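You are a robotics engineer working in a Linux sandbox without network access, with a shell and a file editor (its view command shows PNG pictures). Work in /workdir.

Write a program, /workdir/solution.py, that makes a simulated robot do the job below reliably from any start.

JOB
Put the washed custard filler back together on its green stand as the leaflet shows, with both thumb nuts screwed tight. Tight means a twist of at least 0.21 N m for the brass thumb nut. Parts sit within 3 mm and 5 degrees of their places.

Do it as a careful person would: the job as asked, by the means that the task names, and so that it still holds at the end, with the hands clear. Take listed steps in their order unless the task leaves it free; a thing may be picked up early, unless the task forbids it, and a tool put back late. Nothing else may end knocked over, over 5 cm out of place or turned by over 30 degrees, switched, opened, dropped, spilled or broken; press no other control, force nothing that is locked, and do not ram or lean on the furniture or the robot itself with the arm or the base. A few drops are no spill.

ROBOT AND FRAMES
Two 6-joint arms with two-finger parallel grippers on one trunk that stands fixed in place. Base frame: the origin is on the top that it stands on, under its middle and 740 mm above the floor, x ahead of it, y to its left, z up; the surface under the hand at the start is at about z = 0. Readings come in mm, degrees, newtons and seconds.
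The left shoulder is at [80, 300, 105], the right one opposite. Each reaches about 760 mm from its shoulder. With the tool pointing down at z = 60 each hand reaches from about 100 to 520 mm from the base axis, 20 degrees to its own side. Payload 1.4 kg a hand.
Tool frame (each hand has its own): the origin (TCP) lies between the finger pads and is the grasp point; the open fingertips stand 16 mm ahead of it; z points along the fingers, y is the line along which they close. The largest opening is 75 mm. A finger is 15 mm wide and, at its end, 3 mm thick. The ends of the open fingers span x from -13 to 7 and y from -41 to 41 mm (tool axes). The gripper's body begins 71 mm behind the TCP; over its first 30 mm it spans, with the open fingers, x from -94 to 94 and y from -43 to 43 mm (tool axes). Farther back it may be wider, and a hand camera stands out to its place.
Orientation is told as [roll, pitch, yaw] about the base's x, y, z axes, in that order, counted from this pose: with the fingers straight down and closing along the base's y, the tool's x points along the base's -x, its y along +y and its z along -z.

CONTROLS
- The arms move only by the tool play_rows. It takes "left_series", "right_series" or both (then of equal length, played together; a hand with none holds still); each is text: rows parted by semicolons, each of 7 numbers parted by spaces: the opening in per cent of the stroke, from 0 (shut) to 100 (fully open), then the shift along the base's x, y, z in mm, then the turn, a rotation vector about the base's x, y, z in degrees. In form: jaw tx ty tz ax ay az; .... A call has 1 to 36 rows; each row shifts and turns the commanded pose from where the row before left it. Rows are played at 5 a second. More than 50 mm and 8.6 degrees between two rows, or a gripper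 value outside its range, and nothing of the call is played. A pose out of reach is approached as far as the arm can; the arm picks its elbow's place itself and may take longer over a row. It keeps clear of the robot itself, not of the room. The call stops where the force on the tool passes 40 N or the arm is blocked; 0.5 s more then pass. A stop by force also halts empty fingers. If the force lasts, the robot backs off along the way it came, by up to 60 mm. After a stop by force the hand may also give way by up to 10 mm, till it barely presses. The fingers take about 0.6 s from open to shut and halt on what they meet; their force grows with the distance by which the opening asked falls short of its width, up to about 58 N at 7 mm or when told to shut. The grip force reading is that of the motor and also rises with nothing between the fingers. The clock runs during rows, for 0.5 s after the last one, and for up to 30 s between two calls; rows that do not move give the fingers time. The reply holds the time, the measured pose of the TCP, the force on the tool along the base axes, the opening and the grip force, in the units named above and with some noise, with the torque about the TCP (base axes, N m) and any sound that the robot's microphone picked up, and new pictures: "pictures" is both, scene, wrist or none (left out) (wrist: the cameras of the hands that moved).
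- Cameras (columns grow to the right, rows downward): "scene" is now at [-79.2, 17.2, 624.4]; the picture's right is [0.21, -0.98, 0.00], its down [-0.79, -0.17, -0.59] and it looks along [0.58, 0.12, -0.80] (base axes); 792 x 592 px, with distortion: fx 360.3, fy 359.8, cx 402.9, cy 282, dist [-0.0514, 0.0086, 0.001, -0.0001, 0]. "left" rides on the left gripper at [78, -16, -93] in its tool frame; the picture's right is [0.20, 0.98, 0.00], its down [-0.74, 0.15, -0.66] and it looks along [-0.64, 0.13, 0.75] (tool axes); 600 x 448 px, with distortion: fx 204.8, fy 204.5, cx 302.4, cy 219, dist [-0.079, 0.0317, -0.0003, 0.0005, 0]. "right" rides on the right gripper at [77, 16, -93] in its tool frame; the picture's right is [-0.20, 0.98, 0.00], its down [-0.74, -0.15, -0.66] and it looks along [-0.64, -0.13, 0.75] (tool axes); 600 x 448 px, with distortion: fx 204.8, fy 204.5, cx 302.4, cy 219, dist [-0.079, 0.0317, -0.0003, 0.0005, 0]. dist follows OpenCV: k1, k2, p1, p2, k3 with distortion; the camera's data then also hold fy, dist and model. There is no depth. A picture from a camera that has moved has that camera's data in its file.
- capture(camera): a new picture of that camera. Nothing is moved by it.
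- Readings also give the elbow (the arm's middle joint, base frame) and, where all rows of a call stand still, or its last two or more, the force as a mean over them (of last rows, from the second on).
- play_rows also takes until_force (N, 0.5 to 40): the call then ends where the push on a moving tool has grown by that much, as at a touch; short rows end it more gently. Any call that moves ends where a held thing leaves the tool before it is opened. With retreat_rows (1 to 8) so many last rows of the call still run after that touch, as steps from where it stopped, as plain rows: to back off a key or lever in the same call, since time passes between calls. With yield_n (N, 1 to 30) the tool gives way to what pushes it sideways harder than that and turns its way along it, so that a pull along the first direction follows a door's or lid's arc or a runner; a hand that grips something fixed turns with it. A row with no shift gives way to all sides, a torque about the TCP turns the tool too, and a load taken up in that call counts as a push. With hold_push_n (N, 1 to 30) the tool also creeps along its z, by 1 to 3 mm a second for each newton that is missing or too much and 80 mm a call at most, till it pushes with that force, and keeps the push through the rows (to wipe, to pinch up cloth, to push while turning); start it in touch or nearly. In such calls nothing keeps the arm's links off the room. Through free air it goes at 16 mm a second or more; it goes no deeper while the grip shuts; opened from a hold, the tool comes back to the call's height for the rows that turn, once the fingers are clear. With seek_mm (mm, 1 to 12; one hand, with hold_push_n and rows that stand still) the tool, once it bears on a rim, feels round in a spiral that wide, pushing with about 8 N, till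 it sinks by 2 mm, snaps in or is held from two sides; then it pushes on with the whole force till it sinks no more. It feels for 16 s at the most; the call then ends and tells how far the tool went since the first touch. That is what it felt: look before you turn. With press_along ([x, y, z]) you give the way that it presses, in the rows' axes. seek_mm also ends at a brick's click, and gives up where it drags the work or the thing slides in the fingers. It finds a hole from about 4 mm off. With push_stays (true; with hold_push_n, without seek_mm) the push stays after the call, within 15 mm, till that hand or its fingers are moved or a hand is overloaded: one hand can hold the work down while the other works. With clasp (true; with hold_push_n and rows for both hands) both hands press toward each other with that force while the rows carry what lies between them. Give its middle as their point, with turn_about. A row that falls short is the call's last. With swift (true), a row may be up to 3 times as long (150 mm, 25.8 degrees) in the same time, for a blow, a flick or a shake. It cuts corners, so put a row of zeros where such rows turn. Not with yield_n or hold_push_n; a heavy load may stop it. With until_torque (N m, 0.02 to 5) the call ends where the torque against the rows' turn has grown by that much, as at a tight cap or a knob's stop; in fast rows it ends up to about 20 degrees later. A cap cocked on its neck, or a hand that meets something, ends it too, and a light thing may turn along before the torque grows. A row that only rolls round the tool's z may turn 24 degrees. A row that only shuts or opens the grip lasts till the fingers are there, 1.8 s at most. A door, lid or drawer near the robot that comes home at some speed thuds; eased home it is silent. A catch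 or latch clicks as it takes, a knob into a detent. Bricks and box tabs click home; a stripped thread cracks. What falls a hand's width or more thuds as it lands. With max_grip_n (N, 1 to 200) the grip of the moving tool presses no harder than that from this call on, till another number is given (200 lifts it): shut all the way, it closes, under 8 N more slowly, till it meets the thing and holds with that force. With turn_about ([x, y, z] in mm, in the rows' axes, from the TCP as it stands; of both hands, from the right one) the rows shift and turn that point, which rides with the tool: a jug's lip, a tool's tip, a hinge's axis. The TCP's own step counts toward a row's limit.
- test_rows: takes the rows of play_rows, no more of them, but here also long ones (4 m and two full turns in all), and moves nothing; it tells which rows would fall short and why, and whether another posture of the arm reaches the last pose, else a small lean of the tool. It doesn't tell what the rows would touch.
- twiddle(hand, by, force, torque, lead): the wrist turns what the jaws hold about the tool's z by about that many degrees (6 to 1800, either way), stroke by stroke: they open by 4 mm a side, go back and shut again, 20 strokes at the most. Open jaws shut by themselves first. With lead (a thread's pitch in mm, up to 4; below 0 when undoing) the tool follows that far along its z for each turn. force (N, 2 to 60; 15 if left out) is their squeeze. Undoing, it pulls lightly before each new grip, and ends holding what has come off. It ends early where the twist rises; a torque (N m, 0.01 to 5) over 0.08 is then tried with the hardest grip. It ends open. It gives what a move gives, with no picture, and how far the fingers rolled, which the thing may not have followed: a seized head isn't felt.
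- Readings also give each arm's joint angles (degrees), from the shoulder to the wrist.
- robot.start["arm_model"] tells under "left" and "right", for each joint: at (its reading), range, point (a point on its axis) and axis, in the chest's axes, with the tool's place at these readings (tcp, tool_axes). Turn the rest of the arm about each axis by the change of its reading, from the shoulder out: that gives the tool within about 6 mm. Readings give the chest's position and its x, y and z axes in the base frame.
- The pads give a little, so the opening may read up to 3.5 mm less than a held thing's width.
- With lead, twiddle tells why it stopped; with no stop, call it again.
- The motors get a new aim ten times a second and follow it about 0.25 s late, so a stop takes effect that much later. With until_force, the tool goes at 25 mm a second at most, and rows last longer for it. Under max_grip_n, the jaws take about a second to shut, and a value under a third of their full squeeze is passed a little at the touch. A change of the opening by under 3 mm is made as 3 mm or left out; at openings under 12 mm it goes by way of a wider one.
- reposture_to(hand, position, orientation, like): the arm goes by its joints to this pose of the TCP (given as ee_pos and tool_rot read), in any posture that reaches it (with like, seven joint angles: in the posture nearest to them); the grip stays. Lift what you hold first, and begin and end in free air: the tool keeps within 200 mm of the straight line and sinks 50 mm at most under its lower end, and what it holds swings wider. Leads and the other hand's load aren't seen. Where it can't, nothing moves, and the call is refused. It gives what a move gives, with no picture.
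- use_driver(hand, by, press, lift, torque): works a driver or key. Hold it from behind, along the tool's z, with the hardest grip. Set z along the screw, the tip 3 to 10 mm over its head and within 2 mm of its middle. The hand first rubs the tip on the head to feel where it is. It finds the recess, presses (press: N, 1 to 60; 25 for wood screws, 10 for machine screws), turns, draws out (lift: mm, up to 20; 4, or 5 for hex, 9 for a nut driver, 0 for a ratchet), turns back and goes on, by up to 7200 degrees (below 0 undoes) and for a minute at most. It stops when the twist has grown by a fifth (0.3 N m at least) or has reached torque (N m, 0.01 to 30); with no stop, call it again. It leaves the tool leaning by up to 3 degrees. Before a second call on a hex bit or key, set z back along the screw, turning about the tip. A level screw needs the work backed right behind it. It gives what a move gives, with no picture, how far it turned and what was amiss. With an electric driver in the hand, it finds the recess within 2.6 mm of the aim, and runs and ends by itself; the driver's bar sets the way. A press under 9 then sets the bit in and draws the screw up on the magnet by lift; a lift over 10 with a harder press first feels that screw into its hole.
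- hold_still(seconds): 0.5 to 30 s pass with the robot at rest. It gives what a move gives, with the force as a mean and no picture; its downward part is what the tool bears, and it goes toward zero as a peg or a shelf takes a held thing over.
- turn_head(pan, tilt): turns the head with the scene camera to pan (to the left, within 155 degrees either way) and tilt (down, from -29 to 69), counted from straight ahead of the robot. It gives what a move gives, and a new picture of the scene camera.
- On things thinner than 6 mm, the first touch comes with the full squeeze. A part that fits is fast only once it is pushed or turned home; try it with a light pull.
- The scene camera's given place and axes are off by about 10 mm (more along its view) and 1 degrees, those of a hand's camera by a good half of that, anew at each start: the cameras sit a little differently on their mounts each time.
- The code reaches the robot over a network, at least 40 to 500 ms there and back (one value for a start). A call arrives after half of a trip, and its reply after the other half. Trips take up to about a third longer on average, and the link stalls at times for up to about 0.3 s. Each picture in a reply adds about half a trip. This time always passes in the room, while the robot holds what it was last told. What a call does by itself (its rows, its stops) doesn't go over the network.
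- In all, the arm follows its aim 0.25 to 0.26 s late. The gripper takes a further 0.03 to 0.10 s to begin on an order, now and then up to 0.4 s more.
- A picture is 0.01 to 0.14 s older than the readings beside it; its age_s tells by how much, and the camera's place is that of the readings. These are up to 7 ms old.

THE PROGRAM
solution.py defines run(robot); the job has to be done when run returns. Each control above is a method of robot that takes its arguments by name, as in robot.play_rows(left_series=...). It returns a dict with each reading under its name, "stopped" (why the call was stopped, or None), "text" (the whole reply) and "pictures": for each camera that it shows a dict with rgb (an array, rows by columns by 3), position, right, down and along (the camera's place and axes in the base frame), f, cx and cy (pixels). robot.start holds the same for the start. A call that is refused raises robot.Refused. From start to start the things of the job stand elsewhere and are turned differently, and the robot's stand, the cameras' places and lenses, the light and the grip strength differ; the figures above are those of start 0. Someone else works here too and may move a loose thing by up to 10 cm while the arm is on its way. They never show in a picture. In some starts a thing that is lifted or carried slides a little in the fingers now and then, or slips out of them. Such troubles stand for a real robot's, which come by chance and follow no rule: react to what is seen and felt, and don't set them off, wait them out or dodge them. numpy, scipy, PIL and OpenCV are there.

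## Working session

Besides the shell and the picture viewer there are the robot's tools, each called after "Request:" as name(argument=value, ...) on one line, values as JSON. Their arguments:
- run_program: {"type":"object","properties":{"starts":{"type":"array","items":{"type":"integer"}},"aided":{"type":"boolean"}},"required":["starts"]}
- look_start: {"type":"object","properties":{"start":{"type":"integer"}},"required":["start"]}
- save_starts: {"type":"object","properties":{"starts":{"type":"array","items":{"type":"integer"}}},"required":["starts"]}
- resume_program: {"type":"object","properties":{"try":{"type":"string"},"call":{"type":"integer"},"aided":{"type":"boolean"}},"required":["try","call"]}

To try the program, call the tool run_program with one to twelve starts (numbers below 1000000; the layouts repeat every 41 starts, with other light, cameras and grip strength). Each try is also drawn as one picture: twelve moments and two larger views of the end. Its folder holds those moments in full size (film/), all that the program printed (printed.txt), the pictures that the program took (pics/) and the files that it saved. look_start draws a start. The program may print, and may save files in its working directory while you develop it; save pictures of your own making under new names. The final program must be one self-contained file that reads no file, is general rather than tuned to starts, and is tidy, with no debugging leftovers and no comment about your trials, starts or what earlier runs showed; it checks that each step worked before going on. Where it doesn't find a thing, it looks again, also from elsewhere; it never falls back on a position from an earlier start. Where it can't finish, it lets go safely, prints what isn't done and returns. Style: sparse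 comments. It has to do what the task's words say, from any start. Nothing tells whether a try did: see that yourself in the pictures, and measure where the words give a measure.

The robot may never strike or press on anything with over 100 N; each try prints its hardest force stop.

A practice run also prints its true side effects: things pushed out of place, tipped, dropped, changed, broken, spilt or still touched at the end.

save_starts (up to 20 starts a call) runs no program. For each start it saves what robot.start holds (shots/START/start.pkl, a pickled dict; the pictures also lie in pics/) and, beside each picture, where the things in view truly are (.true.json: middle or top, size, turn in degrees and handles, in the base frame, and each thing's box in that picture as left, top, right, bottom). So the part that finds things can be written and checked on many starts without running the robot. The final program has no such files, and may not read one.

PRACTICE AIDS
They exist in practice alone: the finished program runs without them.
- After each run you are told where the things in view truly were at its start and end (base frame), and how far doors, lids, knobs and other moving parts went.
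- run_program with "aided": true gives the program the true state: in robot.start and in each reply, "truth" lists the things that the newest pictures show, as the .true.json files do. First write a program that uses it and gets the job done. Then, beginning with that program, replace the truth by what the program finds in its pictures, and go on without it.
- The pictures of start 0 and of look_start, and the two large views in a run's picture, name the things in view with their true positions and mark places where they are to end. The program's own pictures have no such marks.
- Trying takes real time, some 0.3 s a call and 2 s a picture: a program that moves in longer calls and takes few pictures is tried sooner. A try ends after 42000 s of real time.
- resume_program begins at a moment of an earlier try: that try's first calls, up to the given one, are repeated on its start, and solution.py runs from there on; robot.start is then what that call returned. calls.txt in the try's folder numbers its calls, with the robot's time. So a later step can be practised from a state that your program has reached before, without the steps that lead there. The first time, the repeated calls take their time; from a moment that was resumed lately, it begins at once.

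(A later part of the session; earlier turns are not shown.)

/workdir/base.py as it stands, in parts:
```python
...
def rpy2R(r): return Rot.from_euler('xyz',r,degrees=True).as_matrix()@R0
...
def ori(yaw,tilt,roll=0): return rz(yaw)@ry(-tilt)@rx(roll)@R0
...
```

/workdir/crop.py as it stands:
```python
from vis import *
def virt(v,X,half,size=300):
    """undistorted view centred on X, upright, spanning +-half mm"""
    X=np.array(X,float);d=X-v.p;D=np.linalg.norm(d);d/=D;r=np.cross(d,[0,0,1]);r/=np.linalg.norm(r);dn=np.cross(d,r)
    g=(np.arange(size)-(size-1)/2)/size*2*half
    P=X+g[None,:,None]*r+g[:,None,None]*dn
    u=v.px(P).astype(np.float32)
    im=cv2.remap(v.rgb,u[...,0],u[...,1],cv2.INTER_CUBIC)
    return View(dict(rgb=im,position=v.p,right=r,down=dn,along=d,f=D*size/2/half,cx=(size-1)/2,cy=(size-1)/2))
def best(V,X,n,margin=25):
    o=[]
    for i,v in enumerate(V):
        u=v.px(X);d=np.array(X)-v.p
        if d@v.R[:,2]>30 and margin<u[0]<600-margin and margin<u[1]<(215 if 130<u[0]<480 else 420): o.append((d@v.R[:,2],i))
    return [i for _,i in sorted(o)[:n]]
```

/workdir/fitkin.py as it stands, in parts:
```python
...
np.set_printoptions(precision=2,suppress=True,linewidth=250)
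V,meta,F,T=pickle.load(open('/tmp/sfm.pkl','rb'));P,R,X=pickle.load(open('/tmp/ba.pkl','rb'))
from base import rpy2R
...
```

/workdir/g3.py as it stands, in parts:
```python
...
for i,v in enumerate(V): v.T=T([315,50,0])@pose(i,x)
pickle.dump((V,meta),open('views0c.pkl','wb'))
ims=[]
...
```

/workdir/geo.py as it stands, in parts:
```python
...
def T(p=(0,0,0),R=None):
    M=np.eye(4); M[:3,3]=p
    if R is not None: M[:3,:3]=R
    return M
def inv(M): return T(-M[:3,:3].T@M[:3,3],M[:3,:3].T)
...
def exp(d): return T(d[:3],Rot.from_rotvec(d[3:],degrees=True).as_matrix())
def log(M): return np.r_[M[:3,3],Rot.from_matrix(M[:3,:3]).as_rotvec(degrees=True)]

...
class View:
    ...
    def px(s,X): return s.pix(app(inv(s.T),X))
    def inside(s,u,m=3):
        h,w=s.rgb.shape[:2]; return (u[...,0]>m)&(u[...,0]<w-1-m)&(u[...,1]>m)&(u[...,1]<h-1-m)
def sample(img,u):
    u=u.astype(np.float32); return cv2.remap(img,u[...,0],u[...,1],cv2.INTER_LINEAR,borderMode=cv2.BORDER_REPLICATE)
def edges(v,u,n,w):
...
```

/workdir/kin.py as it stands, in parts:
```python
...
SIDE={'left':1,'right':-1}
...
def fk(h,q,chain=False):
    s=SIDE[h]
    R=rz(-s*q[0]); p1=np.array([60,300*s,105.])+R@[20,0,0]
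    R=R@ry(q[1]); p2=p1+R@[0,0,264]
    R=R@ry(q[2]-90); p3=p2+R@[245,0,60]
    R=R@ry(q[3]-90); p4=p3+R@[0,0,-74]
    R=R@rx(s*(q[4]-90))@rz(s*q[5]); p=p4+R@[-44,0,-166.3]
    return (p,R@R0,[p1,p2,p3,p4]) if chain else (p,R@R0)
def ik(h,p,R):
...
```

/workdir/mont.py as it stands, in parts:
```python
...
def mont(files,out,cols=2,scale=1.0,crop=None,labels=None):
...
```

View /tmp/a.png

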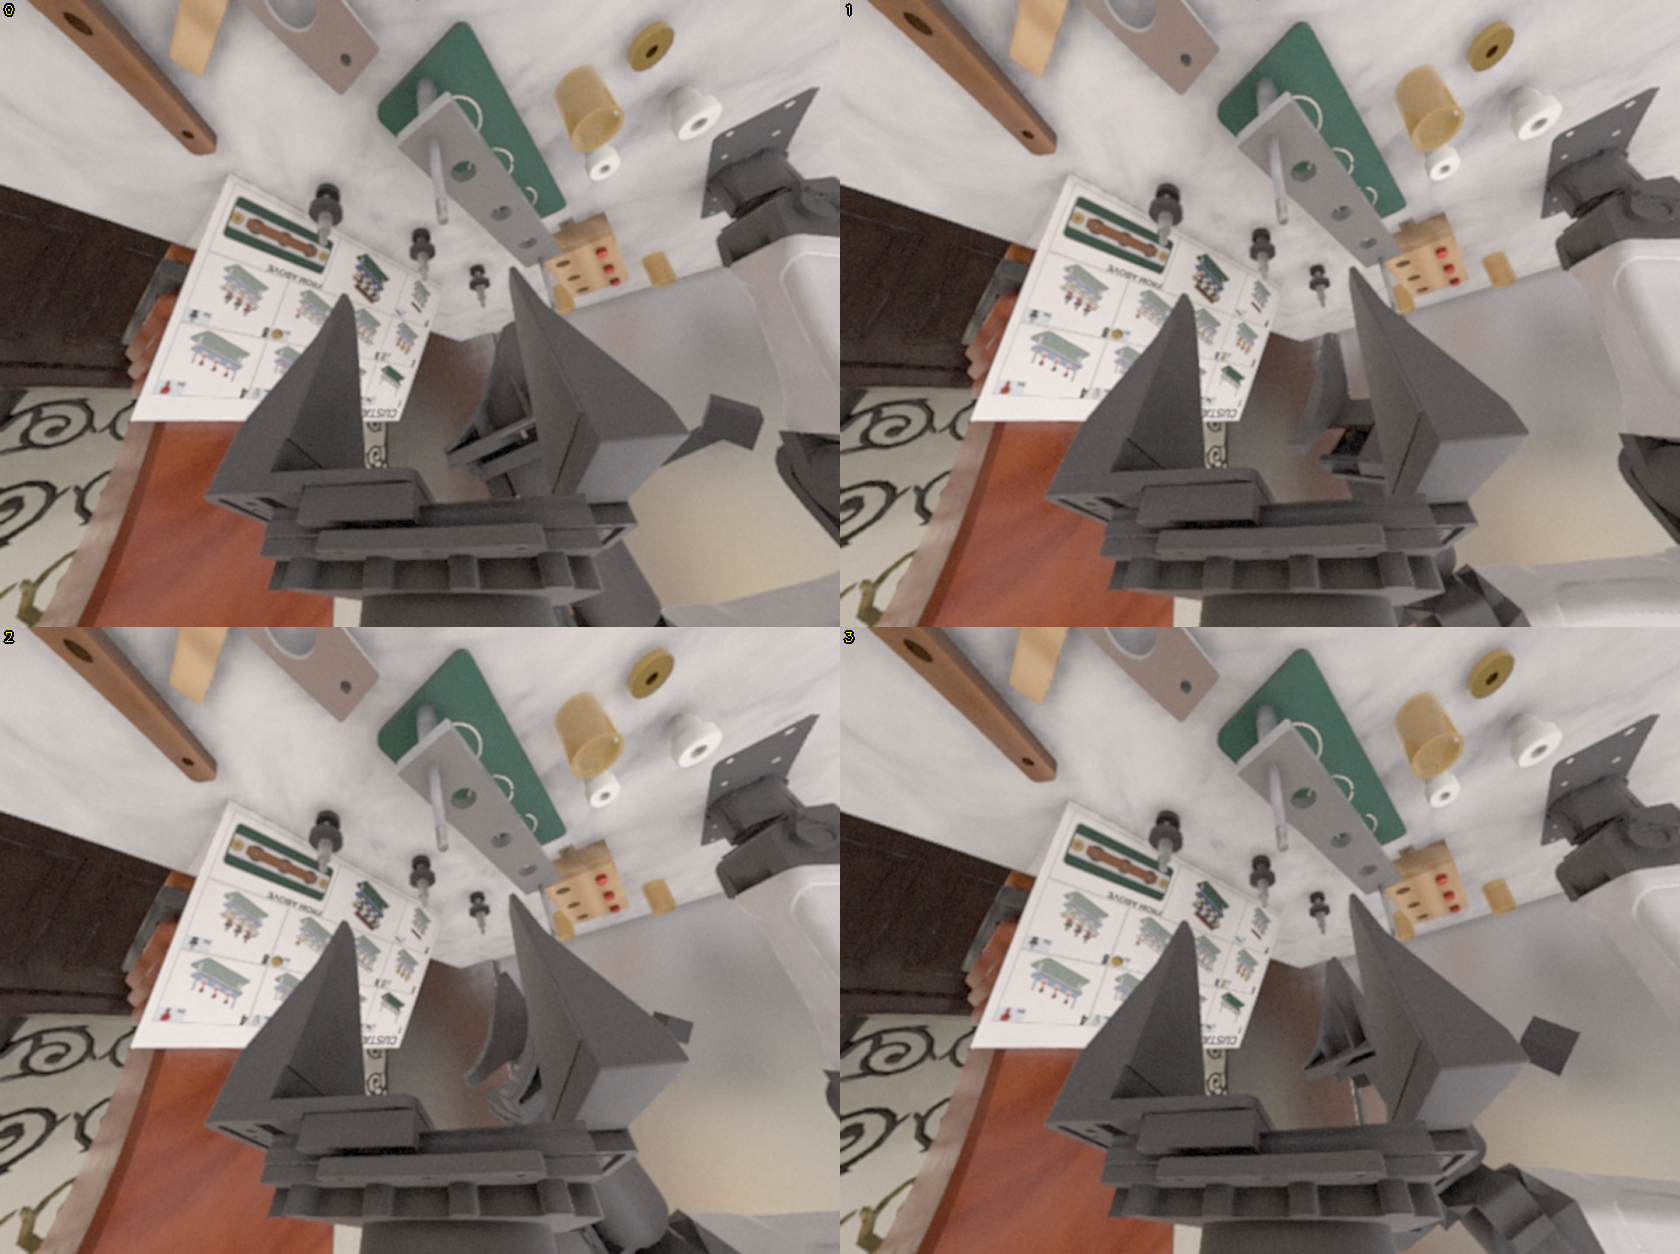

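```bash
cd /workdir; python3 - <<'E'
import pickle,numpy as np
from base import *
np.set_printoptions(precision=2,suppress=True,linewidth=200)
D=pickle.load(open('runs/008_start0/fr.pkl','rb'))
for h in('left','right'):
  for pose,(r,z,t) in enumerate([(300,230,30),(440,230,35)]):
    q0=ik(h,np.array([60+r,300*SIDE[h],z]),ori(0,t))
    for n,back in[(2,1.),(5,1.),(10,1.),(5,.4)]:
        o=[]
        for s in(0,1):
            a=np.array([fk(h,q0+d[6])[0]-fk(h,q0)[0] for d in D if d[:3]==(pose,n,back) and d[4]==h and d[3]//4==s]);o+=[a.mean(0),a.std(0,ddof=1)]
        print(h[0],pose,n,back,o[0],o[2],'sd',(o[1]+o[3])/2)
E
python3 - <<'E'
import pickle,cv2
from geo import *; from mont import mont
L=[l for l in pickle.load(open('runs/008_start0/log.pkl','rb')) if l['pictures']]
ims=[l['pictures']['right']['rgb'][...,::-1] for l in L]
g=lambda im:np.clip(255*(im/130.)**.8,0,255).astype(np.uint8)
mont([g(i)[170:448,130:510] for i in ims[:4]],'/tmp/a.png',2,2.5)
E
```

```text
l 0 2 1.0 [-0.6  -0.22 -5.13] [-0.39  0.47  2.44] sd [0.68 0.31 0.59]
l 0 5 1.0 [-0.01 -0.41 -4.13] [-0.87 -0.02  2.27] sd [0.39 0.42 0.67]
l 0 10 1.0 [ 0.1  -0.12 -3.68] [-1.1   0.29  3.99] sd [0.41 0.72 0.64]
l 0 5 0.4 [ 0.34 -0.61 -5.05] [ 0.01 -0.1   1.46] sd [0.35 0.41 0.82]
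l 1 2 1.0 [-0.4  -0.84 -5.06] [ 1.23  0.46 -1.35] sd [0.63 0.71 0.42]
l 1 5 1.0 [-0.1  -0.3  -4.96] [ 1.96  0.24 -1.87] sd [0.5  0.37 1.09]
l 1 10 1.0 [-0.01 -0.19 -5.13] [ 1.32  0.05 -0.82] sd [0.4  0.36 0.77]
l 1 5 0.4 [ 0.67 -0.05 -5.65] [ 1.76  0.66 -1.82] sd [0.35 0.6  1.8 ]
r 0 2 1.0 [ 0.34  0.14 -4.2 ] [-0.75 -0.15  1.6 ] sd [0.47 0.67 0.49]
r 0 5 1.0 [ 1.02  0.37 -3.93] [-0.38  0.03  1.41] sd [0.37 0.43 0.35]
r 0 10 1.0 [ 0.11 -0.18 -3.56] [-0.55 -0.69  1.93] sd [0.3  0.38 0.53]
r 0 5 0.4 [ 0.32  0.99 -4.07] [-0.31 -0.24  1.48] sd [0.36 0.66 0.65]
r 1 2 1.0 [-0.21  0.08 -5.41] [ 1.08 -0.65 -3.09] sd [0.86 0.28 0.6 ]
r 1 5 1.0 [ 0.15 -0.1  -4.44] [ 1.08 -0.44 -1.93] sd [0.5  0.54 1.31]
r 1 10 1.0 [ 0.18 -0.4  -4.96] [ 1.64 -0.86 -1.46] sd [1.07 0.54 1.14]
r 1 5 0.4 [ 0.44 -0.25 -6.19] [ 1.71 -1.08  0.63] sd [0.58 0.44 1.27]
```

View /tmp/a.png

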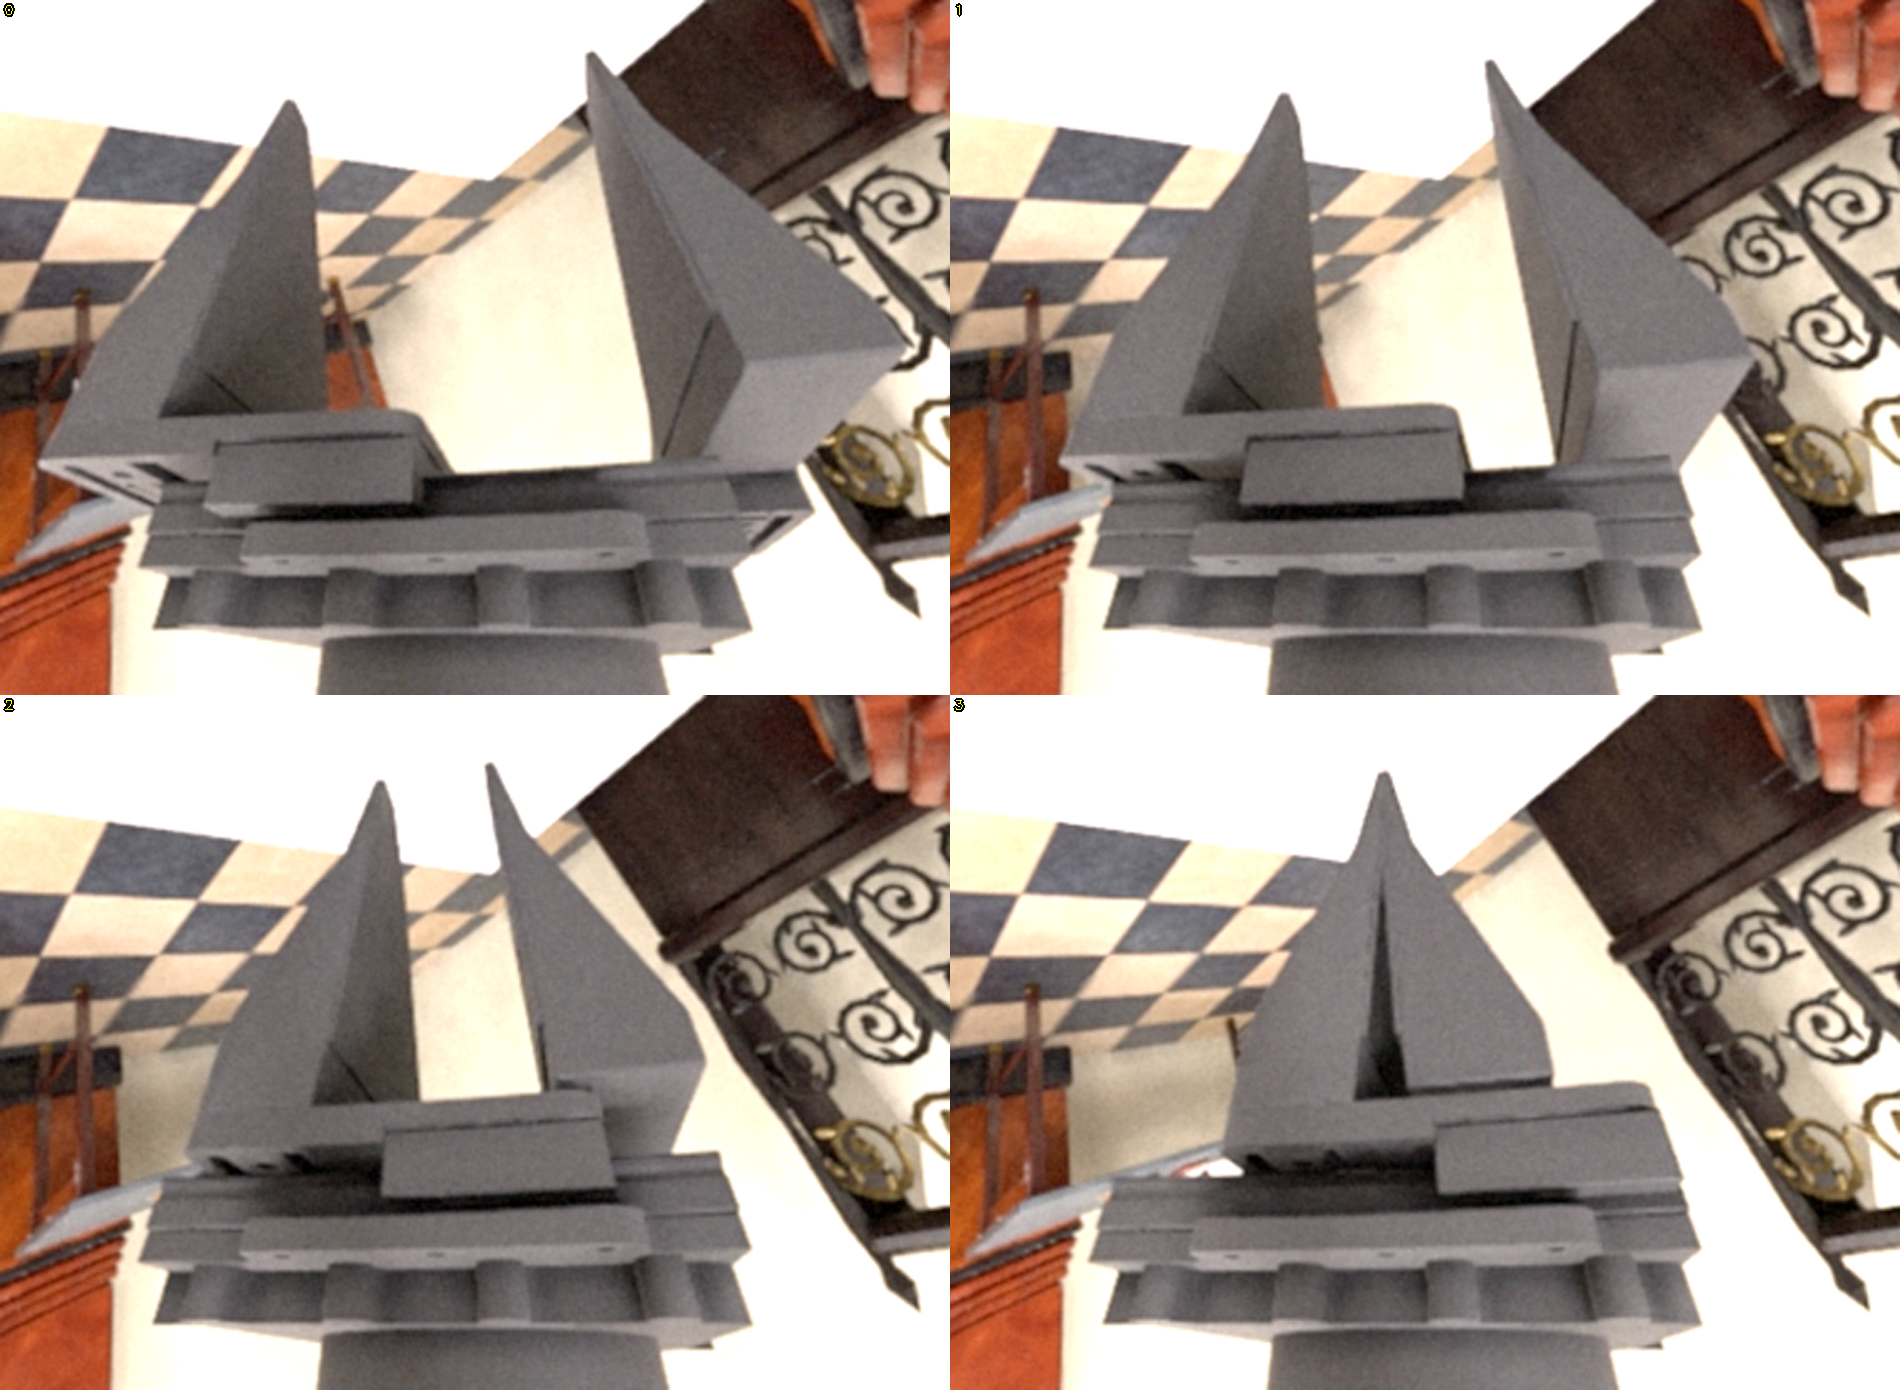

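```bash
cd /workdir; cat > g4.py <<'E'
import pickle
from geo import *; from mont import mont
from base import rpy2R,SIDE
from scipy.optimize import least_squares
np.set_printoptions(precision=1,suppress=True,linewidth=200)
L=[l for l in pickle.load(open('runs/008_start0/log.pkl','rb')) if l['pictures']][:4]
V=[View(l['pictures']['right']) for l in L]; op=[75,50,25.1,0]
MN=inv(T(L[0]['right_ee_pos'],rpy2R(L[0]['right_tool_rot'])))@V[0].given
print(MN[:3,3],np.round(Rot.from_matrix(MN[:3,:3]).as_rotvec(degrees=True),2))
C={'tipA':(-1,[(290,100),(335,93),(381,85),(433,77)]),'inA':(-1,[(162,416),(233,413),(313,409),(405,405)]),'rearA':(-1,[(40,465),(112,466),(186,468),(272,468)]),
'carA':(-1,[(415,412),(505,407),(598,398),(698,390)]),'kneeA':(-1,[(255,170),(300,170),(346,160),(403,160)]),'midA':(-1,[(88,370),(155,372),(222,372),(302,370)]),
'tipB':(1,[(591,53),(541,61),(490,68),(433,77)]),'elbB':(1,[(902,352),(802,357),(705,365),None]),'elinB':(1,[(745,362),(653,368),(562,373),None]),
'padB':(1,[(718,316),(627,321),(541,328),None]),'midB':(1,[(870,295),(778,302),(690,310),(592,320)]),'kneeB':(1,[(650,125),(590,135),(530,140),(470,152)])}
def f(x):
    M=T(MN[:3,3]+[1.5,0,2.5],exp(np.r_[0,0,0,x[:3]])[:3,:3]@MN[:3,:3]);o=[]
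    for k,(s,U) in enumerate(C.values()):
        for v,w,u in zip(V,op,U):
            if u: v.T=M;o.append(v.px(x[3+3*k:6+3*k]+[0,s*w/2,0])-((np.array(u)+.5)/2.5-.5+[130,170]))
    return np.r_[np.concatenate(o),x[:3]*.5]
s=least_squares(f,np.r_[0,0,0,np.tile([-10,0,-30.],len(C))]);print(s.x[:3],np.abs(s.fun).max())
for k,n in enumerate(C): print(n,s.x[3+3*k:6+3*k])
E
python3 g4.py
```

```text
[ 77.7  15.7 -94. ] [-29.5 -36.2  96.8]
[ 1.8 -0.  -0.2] 1.9301119963853353
tipA [ 7.  -2.1  9.5]
inA [  8.   -3.6 -66.3]
rearA [  6.3 -22.  -72.9]
carA [  5.4  34.9 -65.6]
kneeA [ -2. -11.  -7.]
midA [  8.5 -19.5 -60.3]
tipB [ 7.5 -1.1  9.3]
elbB [  3.   25.2 -61.2]
elinB [  2.6   5.7 -60.9]
padB [  5.8   3.5 -55.4]
midB [  6.4  24.  -54.8]
kneeB [  2.9   6.1 -12.7]
```

```bash
cd /workdir; cat > g5.py <<'E'
import pickle
from geo import *; from mont import mont
from base import rpy2R,SIDE
from scipy.optimize import least_squares
np.set_printoptions(precision=1,suppress=True,linewidth=200)
L=[l for l in pickle.load(open('runs/008_start0/log.pkl','rb')) if l['pictures']][:4]
PIC=[]  # view, side, opening, mount index
nom={h:[] for h in SIDE}
for s in range(46):
    d=pickle.load(open(f'shots/{s}/start.pkl','rb'))
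    for h in('right','left'):
        v=View(d['pictures'][h]);nom[h].append(inv(T(d[h+'_ee_pos'],rpy2R(d[h+'_tool_rot'])))@v.given);PIC.append((v,h,75,len(PIC)))
NOM={h:T(np.mean([m[:3,3] for m in nom[h]],0),Rot.from_matrix([m[:3,:3] for m in nom[h]]).mean().as_matrix()) for h in SIDE}
for h in SIDE: print(h,np.round(NOM[h][:3,3],2),np.round(Rot.from_matrix(NOM[h][:3,:3]).as_rotvec(degrees=True),2).tolist(),np.std([m[:3,3] for m in nom[h]],0))
nm=len(PIC)
PIC+=[(View(l['pictures']['right']),'right',o,0) for l,o in zip(L,[75,50,25.1,0])]
v=PIC[-4][0];M0=T(NOM['right'][:3,3]+[1.5,1,2.5],exp([0,0,0,1,0,0])[:3,:3]@NOM['right'][:3,:3])
def back(u,ax,val):
    u=(np.array(u)+.5)/2.5-.5+[130,170];n=cv2.undistortPoints(u[None,None],np.array([[v.K[0],0,v.K[2]],[0,v.K[1],v.K[3]],[0,0,1]]),v.d)[0,0]
    d=M0[:3,:3]@np.r_[n,1];return M0[:3,3]+d*(val-M0[ax,3])/d[ax]
S=[(-1,(283,108),(258,160),0,5),(-1,(250,178),(105,345),0,3),(-1,(308,140),(326,390),1,-37.5),(-1,(296,103),(306,130),1,-37.5),
(1,(588,62),(593,130),1,37.5),(1,(600,160),(648,390),1,37.5),(1,(600,60),(645,118),0,5),(1,(655,130),(865,290),0,3),(1,(874,300),(898,345),0,5),(1,(890,367),(805,460),0,-5),
(-1,(338,412),(405,411),0,3),(-1,(92,365),(48,450),0,7),(0,(470,474),(640,463),0,-5),(0,(172,580),(156,622),0,-5),(0,(735,575),(750,622),0,-5),(0,(165,631),(310,637),0,-10),(0,(324,645),(320,685),0,-30),(0,(661,645),(668,685),0,-30)]
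side=np.array([s[0] for s in S]);E0=np.array([[back(s[1],*s[3:]),back(s[2],*s[3:])] for s in S]);E0[:,:,1]-=side[:,None]*37.5
fr=(np.arange(10)+.5)/10
def pts(E,h,o):
    X=E[:,:1]+(E[:,1:]-E[:,:1])*fr[None,:,None];X=X+np.c_[0*side,side*o/2,0*side][:,None];D=np.repeat((E[:,1]-E[:,0])[:,None],10,1)
    m=np.array([1,-SIDE[h],1]);return X.reshape(-1,3)*m,D.reshape(-1,3)*m
def mount(h,d): return T(NOM[h][:3,3]+d[:3],exp(d)[:3,:3]@NOM[h][:3,:3])
sig=np.array([4,4,4,.55,.55,.55]);E=E0.copy();Dm=np.zeros((nm,6));rng=np.random.default_rng(0)
for v,h,o,k in PIC[:nm]:
    g=v.img.mean(2);X,D=pts(E,h,o);mu=np.zeros(6);sg=sig*[1,1,1,.3,.3,.3]
    gx=cv2.GaussianBlur(np.log(g+15),(0,0),1.5);G=np.dstack([cv2.Sobel(gx,-1,1,0),cv2.Sobel(gx,-1,0,1)])
    v.T=mount(h,mu);u=v.px(X);n=(v.px(X+.01*D)-u)[:,::-1]*[1,-1];n/=np.linalg.norm(n,axis=1,keepdims=True)
    J=[]
    for e in np.eye(6): v.T=mount(h,e);J.append(v.px(X)-u)
    J=np.array(J)
    for it,N in enumerate([6000,1500,1000,1000]):
        c=mu+sg*rng.normal(size=(N,6));U=u+np.einsum('nk,kij->nij',c,J);sc=np.minimum(abs((sample(G,U)*n).sum(2)),.6)[:,:80].mean(1)
        b=c[np.argsort(-sc)[:8]];mu=b[0] if it==0 else b.mean(0);sg=sg*.4
    Dm[k]=mu
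for w in(3,3,2,2,2,2,1.5,1.5):
    H=np.zeros((E.size+6*nm,)*2);B=np.zeros(len(H));rs=[]
    for v,h,o,k in PIC:
        def pr(E,d): v.T=mount(h,d);return v.px(pts(E,h,o)[0])
        u=pr(E,Dm[k]);X,D=pts(E,h,o);n=(v.px(X+.01*D)-u)[:,::-1]*[1,-1];n/=np.linalg.norm(n,axis=1,keepdims=True)
        t,g=edges(v,u,n,w);W=g/(g+10)*v.inside(u)/np.sqrt(1+(t/(w/4))**2)/.4*(3 if o<70 else 1);rs.append(np.where(g>8,t,np.nan))
        if o<70: W=W*np.repeat(np.isin(np.arange(len(S)),[0,1,6,7,11,13,14,15,16,17]+([2,3,4,5,8,10] if o>10 else [])+([9] if o>30 else [])),10)
        J=np.zeros((len(u),len(H)))
        for a in range(2):
            for c in range(3):
                e=np.zeros_like(E);e[:,a,c]=.01;J[np.arange(len(u)),np.arange(len(u))//10*6+a*3+c]=((pr(E+e,Dm[k])-u)*n).sum(1)/.01
        for c in range(6): J[:,E.size+6*k+c]=((pr(E,Dm[k]+.01*np.eye(6)[c])-u)*n).sum(1)/.01
        J*=W[:,None];H+=J.T@J;B+=J.T@(W*t)
    pw=np.r_[np.full(E.size,1/15**2),np.tile(1/sig**2,nm)];cur=np.r_[(E-E0).ravel(),Dm.ravel()]
    d=np.linalg.solve(H+np.diag(pw),B-pw*cur);E+=d[:E.size].reshape(E.shape);Dm+=d[E.size:].reshape(-1,6)
    print(w,np.nanmedian(np.abs(rs)),Dm[::2].mean(0),Dm[1::2].mean(0),Dm.std(0),Dm[:2].ravel())
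print(np.nanmedian(np.abs(rs).reshape(len(PIC),-1,10),axis=(0,2)).round(2).tolist());print(np.sort(np.nanmedian(np.abs(rs),axis=1))[-8:])
for s,e in zip(side,E): print((int(s),*[round(float(x),1) for x in e.ravel()]),',')
pickle.dump((NOM,E,side,Dm),open('grip.pkl','wb'))
E
time python3 g5.py
```

```text
left [ 76.5 -16.4 -94.4] [-34.36, -27.94, 74.7] [0.1 0.2 0.2]
right [ 77.9  15.8 -94. ] [-29.5, -36.23, 96.82] [0.2 0.2 0.2]
3 1.064208809286356 [-0.5  0.8 -1.6  0.1  0.1 -0.1] [ 0.5  0.7  1.5 -0.2 -0.1  0. ] [5.  3.1 5.2 0.2 0.4 0.4] [ 1.9 -0.5  3.3  0.4 -0.1 -0.3  6.3  1.  -4.4 -0.1 -0.1  0.4]
3 0.4998053688832442 [-0.4  0.7 -1.7  0.1  0.1 -0.1] [ 0.5  0.7  1.6 -0.1 -0.1 -0. ] [5.  3.1 5.2 0.3 0.4 0.4] [ 2.1  0.   3.7  0.6 -0.3 -0.2  6.4 -0.4 -3.9 -0.4 -0.3 -0.1]
2 0.335445299744606 [-0.4  0.8 -1.7  0.   0.1 -0. ] [ 0.5  0.7  1.6 -0.1 -0.1 -0. ] [5.  3.1 5.3 0.3 0.4 0.4] [ 2.1 -0.4  3.7  0.5 -0.3 -0.4  6.6 -0.3 -4.  -0.3 -0.4 -0.1]
2 0.27145037055015564 [-0.4  0.8 -1.6  0.   0.1 -0. ] [ 0.5  0.7  1.5 -0.1 -0.1 -0. ] [5.  3.2 5.4 0.3 0.4 0.4] [ 2.1 -0.3  3.7  0.5 -0.3 -0.3  6.7 -0.2 -4.  -0.3 -0.4 -0.1]
2 0.2201956808567047 [-0.4  0.8 -1.7  0.   0.1 -0. ] [ 0.5  0.8  1.5 -0.1 -0.1 -0. ] [4.9 3.1 5.4 0.3 0.4 0.4] [ 2.1 -0.3  3.7  0.5 -0.3 -0.3  6.7 -0.3 -4.1 -0.3 -0.4 -0.1]
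2 0.1917860507965088 [-0.4  0.8 -1.6  0.   0.1 -0. ] [ 0.5  0.8  1.6 -0.1 -0.1 -0. ] [4.9 3.1 5.5 0.4 0.4 0.4] [ 2.2 -0.4  3.8  0.4 -0.3 -0.4  6.6 -0.3 -4.3 -0.2 -0.4 -0.1]
1.5 0.17630914598703384 [-0.4  0.8 -1.6 -0.   0.1 -0. ] [ 0.5  0.8  1.5 -0.1 -0.1 -0. ] [4.9 3.1 5.5 0.4 0.4 0.4] [ 2.1 -0.3  3.8  0.4 -0.3 -0.3  6.6 -0.3 -4.4 -0.2 -0.3 -0.2]
1.5 0.15683944523334503 [-0.4  0.8 -1.6 -0.   0.1 -0. ] [ 0.5  0.7  1.5 -0.1 -0.1 -0. ] [4.9 3.1 5.6 0.4 0.4 0.4] [ 2.1 -0.4  3.7  0.4 -0.3 -0.4  6.6 -0.4 -4.5 -0.1 -0.3 -0.2]
[0.06, 0.15, 0.25, 0.14, 0.3, 0.15, 0.08, 0.24, 0.12, 0.5, 0.38, 0.14, 0.43, 0.07, 0.2, 0.43, 0.23, 0.66]
[0.4 0.4 0.4 0.4 0.5 0.5 0.5 0.6]
(-1, 8.3, -1.0, 9.7, 8.2, -4.3, -8.7) ,
(-1, 7.7, -5.2, -12.4, 6.7, -23.5, -53.1) ,
(-1, -7.7, 0.8, 10.5, -51.1, -2.1, -36.6) ,
(-1, 3.7, -0.1, 15.1, -4.7, -0.1, 14.9) ,
(1, 1.5, -0.0, 14.4, -12.6, 0.1, 4.6) ,
(1, -17.4, 0.2, -1.7, -50.1, 2.5, -36.6) ,
(1, 8.3, 2.5, 9.4, 7.9, 6.6, -12.6) ,
(1, 6.9, 8.1, -15.5, 3.6, 27.3, -54.3) ,
(1, 6.3, 25.2, -55.8, 6.4, 25.2, -62.3) ,
(1, -9.5, 25.9, -60.4, -3.5, 11.1, -69.5) ,
(-1, -2.2, 21.9, -59.5, -4.5, 31.5, -58.5) ,
(-1, 6.6, -22.5, -57.0, 7.3, -21.7, -70.4) ,
(0, -10.2, 4.1, -66.7, -12.2, 27.8, -66.2) ,
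(0, -7.2, -41.4, -82.9, -7.2, -41.5, -86.9) ,
(0, -8.1, 36.0, -81.4, -9.8, 36.4, -84.9) ,
(0, -14.3, -40.2, -85.0, -15.3, -18.5, -85.2) ,
(0, -31.8, -25.6, -87.7, -32.0, -25.7, -92.1) ,
(0, -31.1, 27.1, -87.1, -34.2, 27.6, -88.6) ,
real	0m9.792s
user	0m10.809s
sys	0m1.229s
```

```bash
cd /workdir
cat > g6.py <<'E'
import pickle,vis
from geo import *; from mont import mont
np.set_printoptions(precision=2,suppress=True,linewidth=200)
V,meta=pickle.load(open('views0c.pkl','rb'));P,R,X=pickle.load(open('/tmp/ba.pkl','rb'))
G=V[0].T[:3,:3]@R[0].T;Q=np.array([v.T[:3,3] for v in V]);s=np.linalg.norm(Q-Q.mean(0))/np.linalg.norm(P-P.mean(0))
X=(X-P.mean(0))@G.T*s+Q.mean(0)
Y=X[(X[:,0]>520)&(X[:,0]<800)&(X[:,2]>10)&(X[:,2]<330)&(abs(X[:,1]-50)<220)]
for th in(30,10,3,2):
    c=np.linalg.lstsq(np.c_[np.ones(len(Y)),Y[:,1:]],Y[:,0],rcond=None)[0];Y=Y[abs(np.c_[np.ones(len(Y)),Y[:,1:]]@c-Y[:,0])<th]
print('leaflet x=',c,len(Y))
def ortho(v,o,a,b,W,H,k=2):
    i,j=np.meshgrid(np.arange(W*k)/k,np.arange(H*k)/k);Pp=np.array(o)+i[...,None]*np.array(a)+j[...,None]*np.array(b)
    u=v.px(Pp).astype(np.float32);im=cv2.remap(v.rgb[...,::-1],u[...,0],u[...,1],cv2.INTER_CUBIC)
    im[::50*k,::3]=(0,255,255);im[::3,::50*k]=(0,255,255);return im
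from crop import best
for v in V: v.p=v.T[:3,3];v.R=v.T[:3,:3]
ims=[ortho(V[i],[350,500,49],[0,-1,0],[-1,0,0],300,200) for i in best(V,[280,350,49],9)[::4]]
ims+=[ortho(V[i],[500,-100,16],[0,-1,0],[-1,0,0],300,300,2)[::3,::3].repeat(2,0).repeat(2,1) for i in best(V,[350,-260,16],9)[::4]]
mont(ims,'/tmp/a.png',3,1)
n=np.hypot(1,c[2])
mont([ortho(V[i],[c[0]+c[1]*300+c[2]*350/n,300,350/n],[-c[1],-1,0],[-c[2]/n,0,-1/n],500,360,1) for i in(0,10,24)],'/tmp/b.png',3,1)
a,b=cv2.imread('/tmp/a.png'),cv2.imread('/tmp/b.png');cv2.imwrite('/tmp/a.png',np.vstack([a,np.pad(b,((0,0),(0,a.shape[1]-b.shape[1]),(0,0)))]))
E
python3 g6.py
```

```text
leaflet x= [539.     0.     0.58] 446
```

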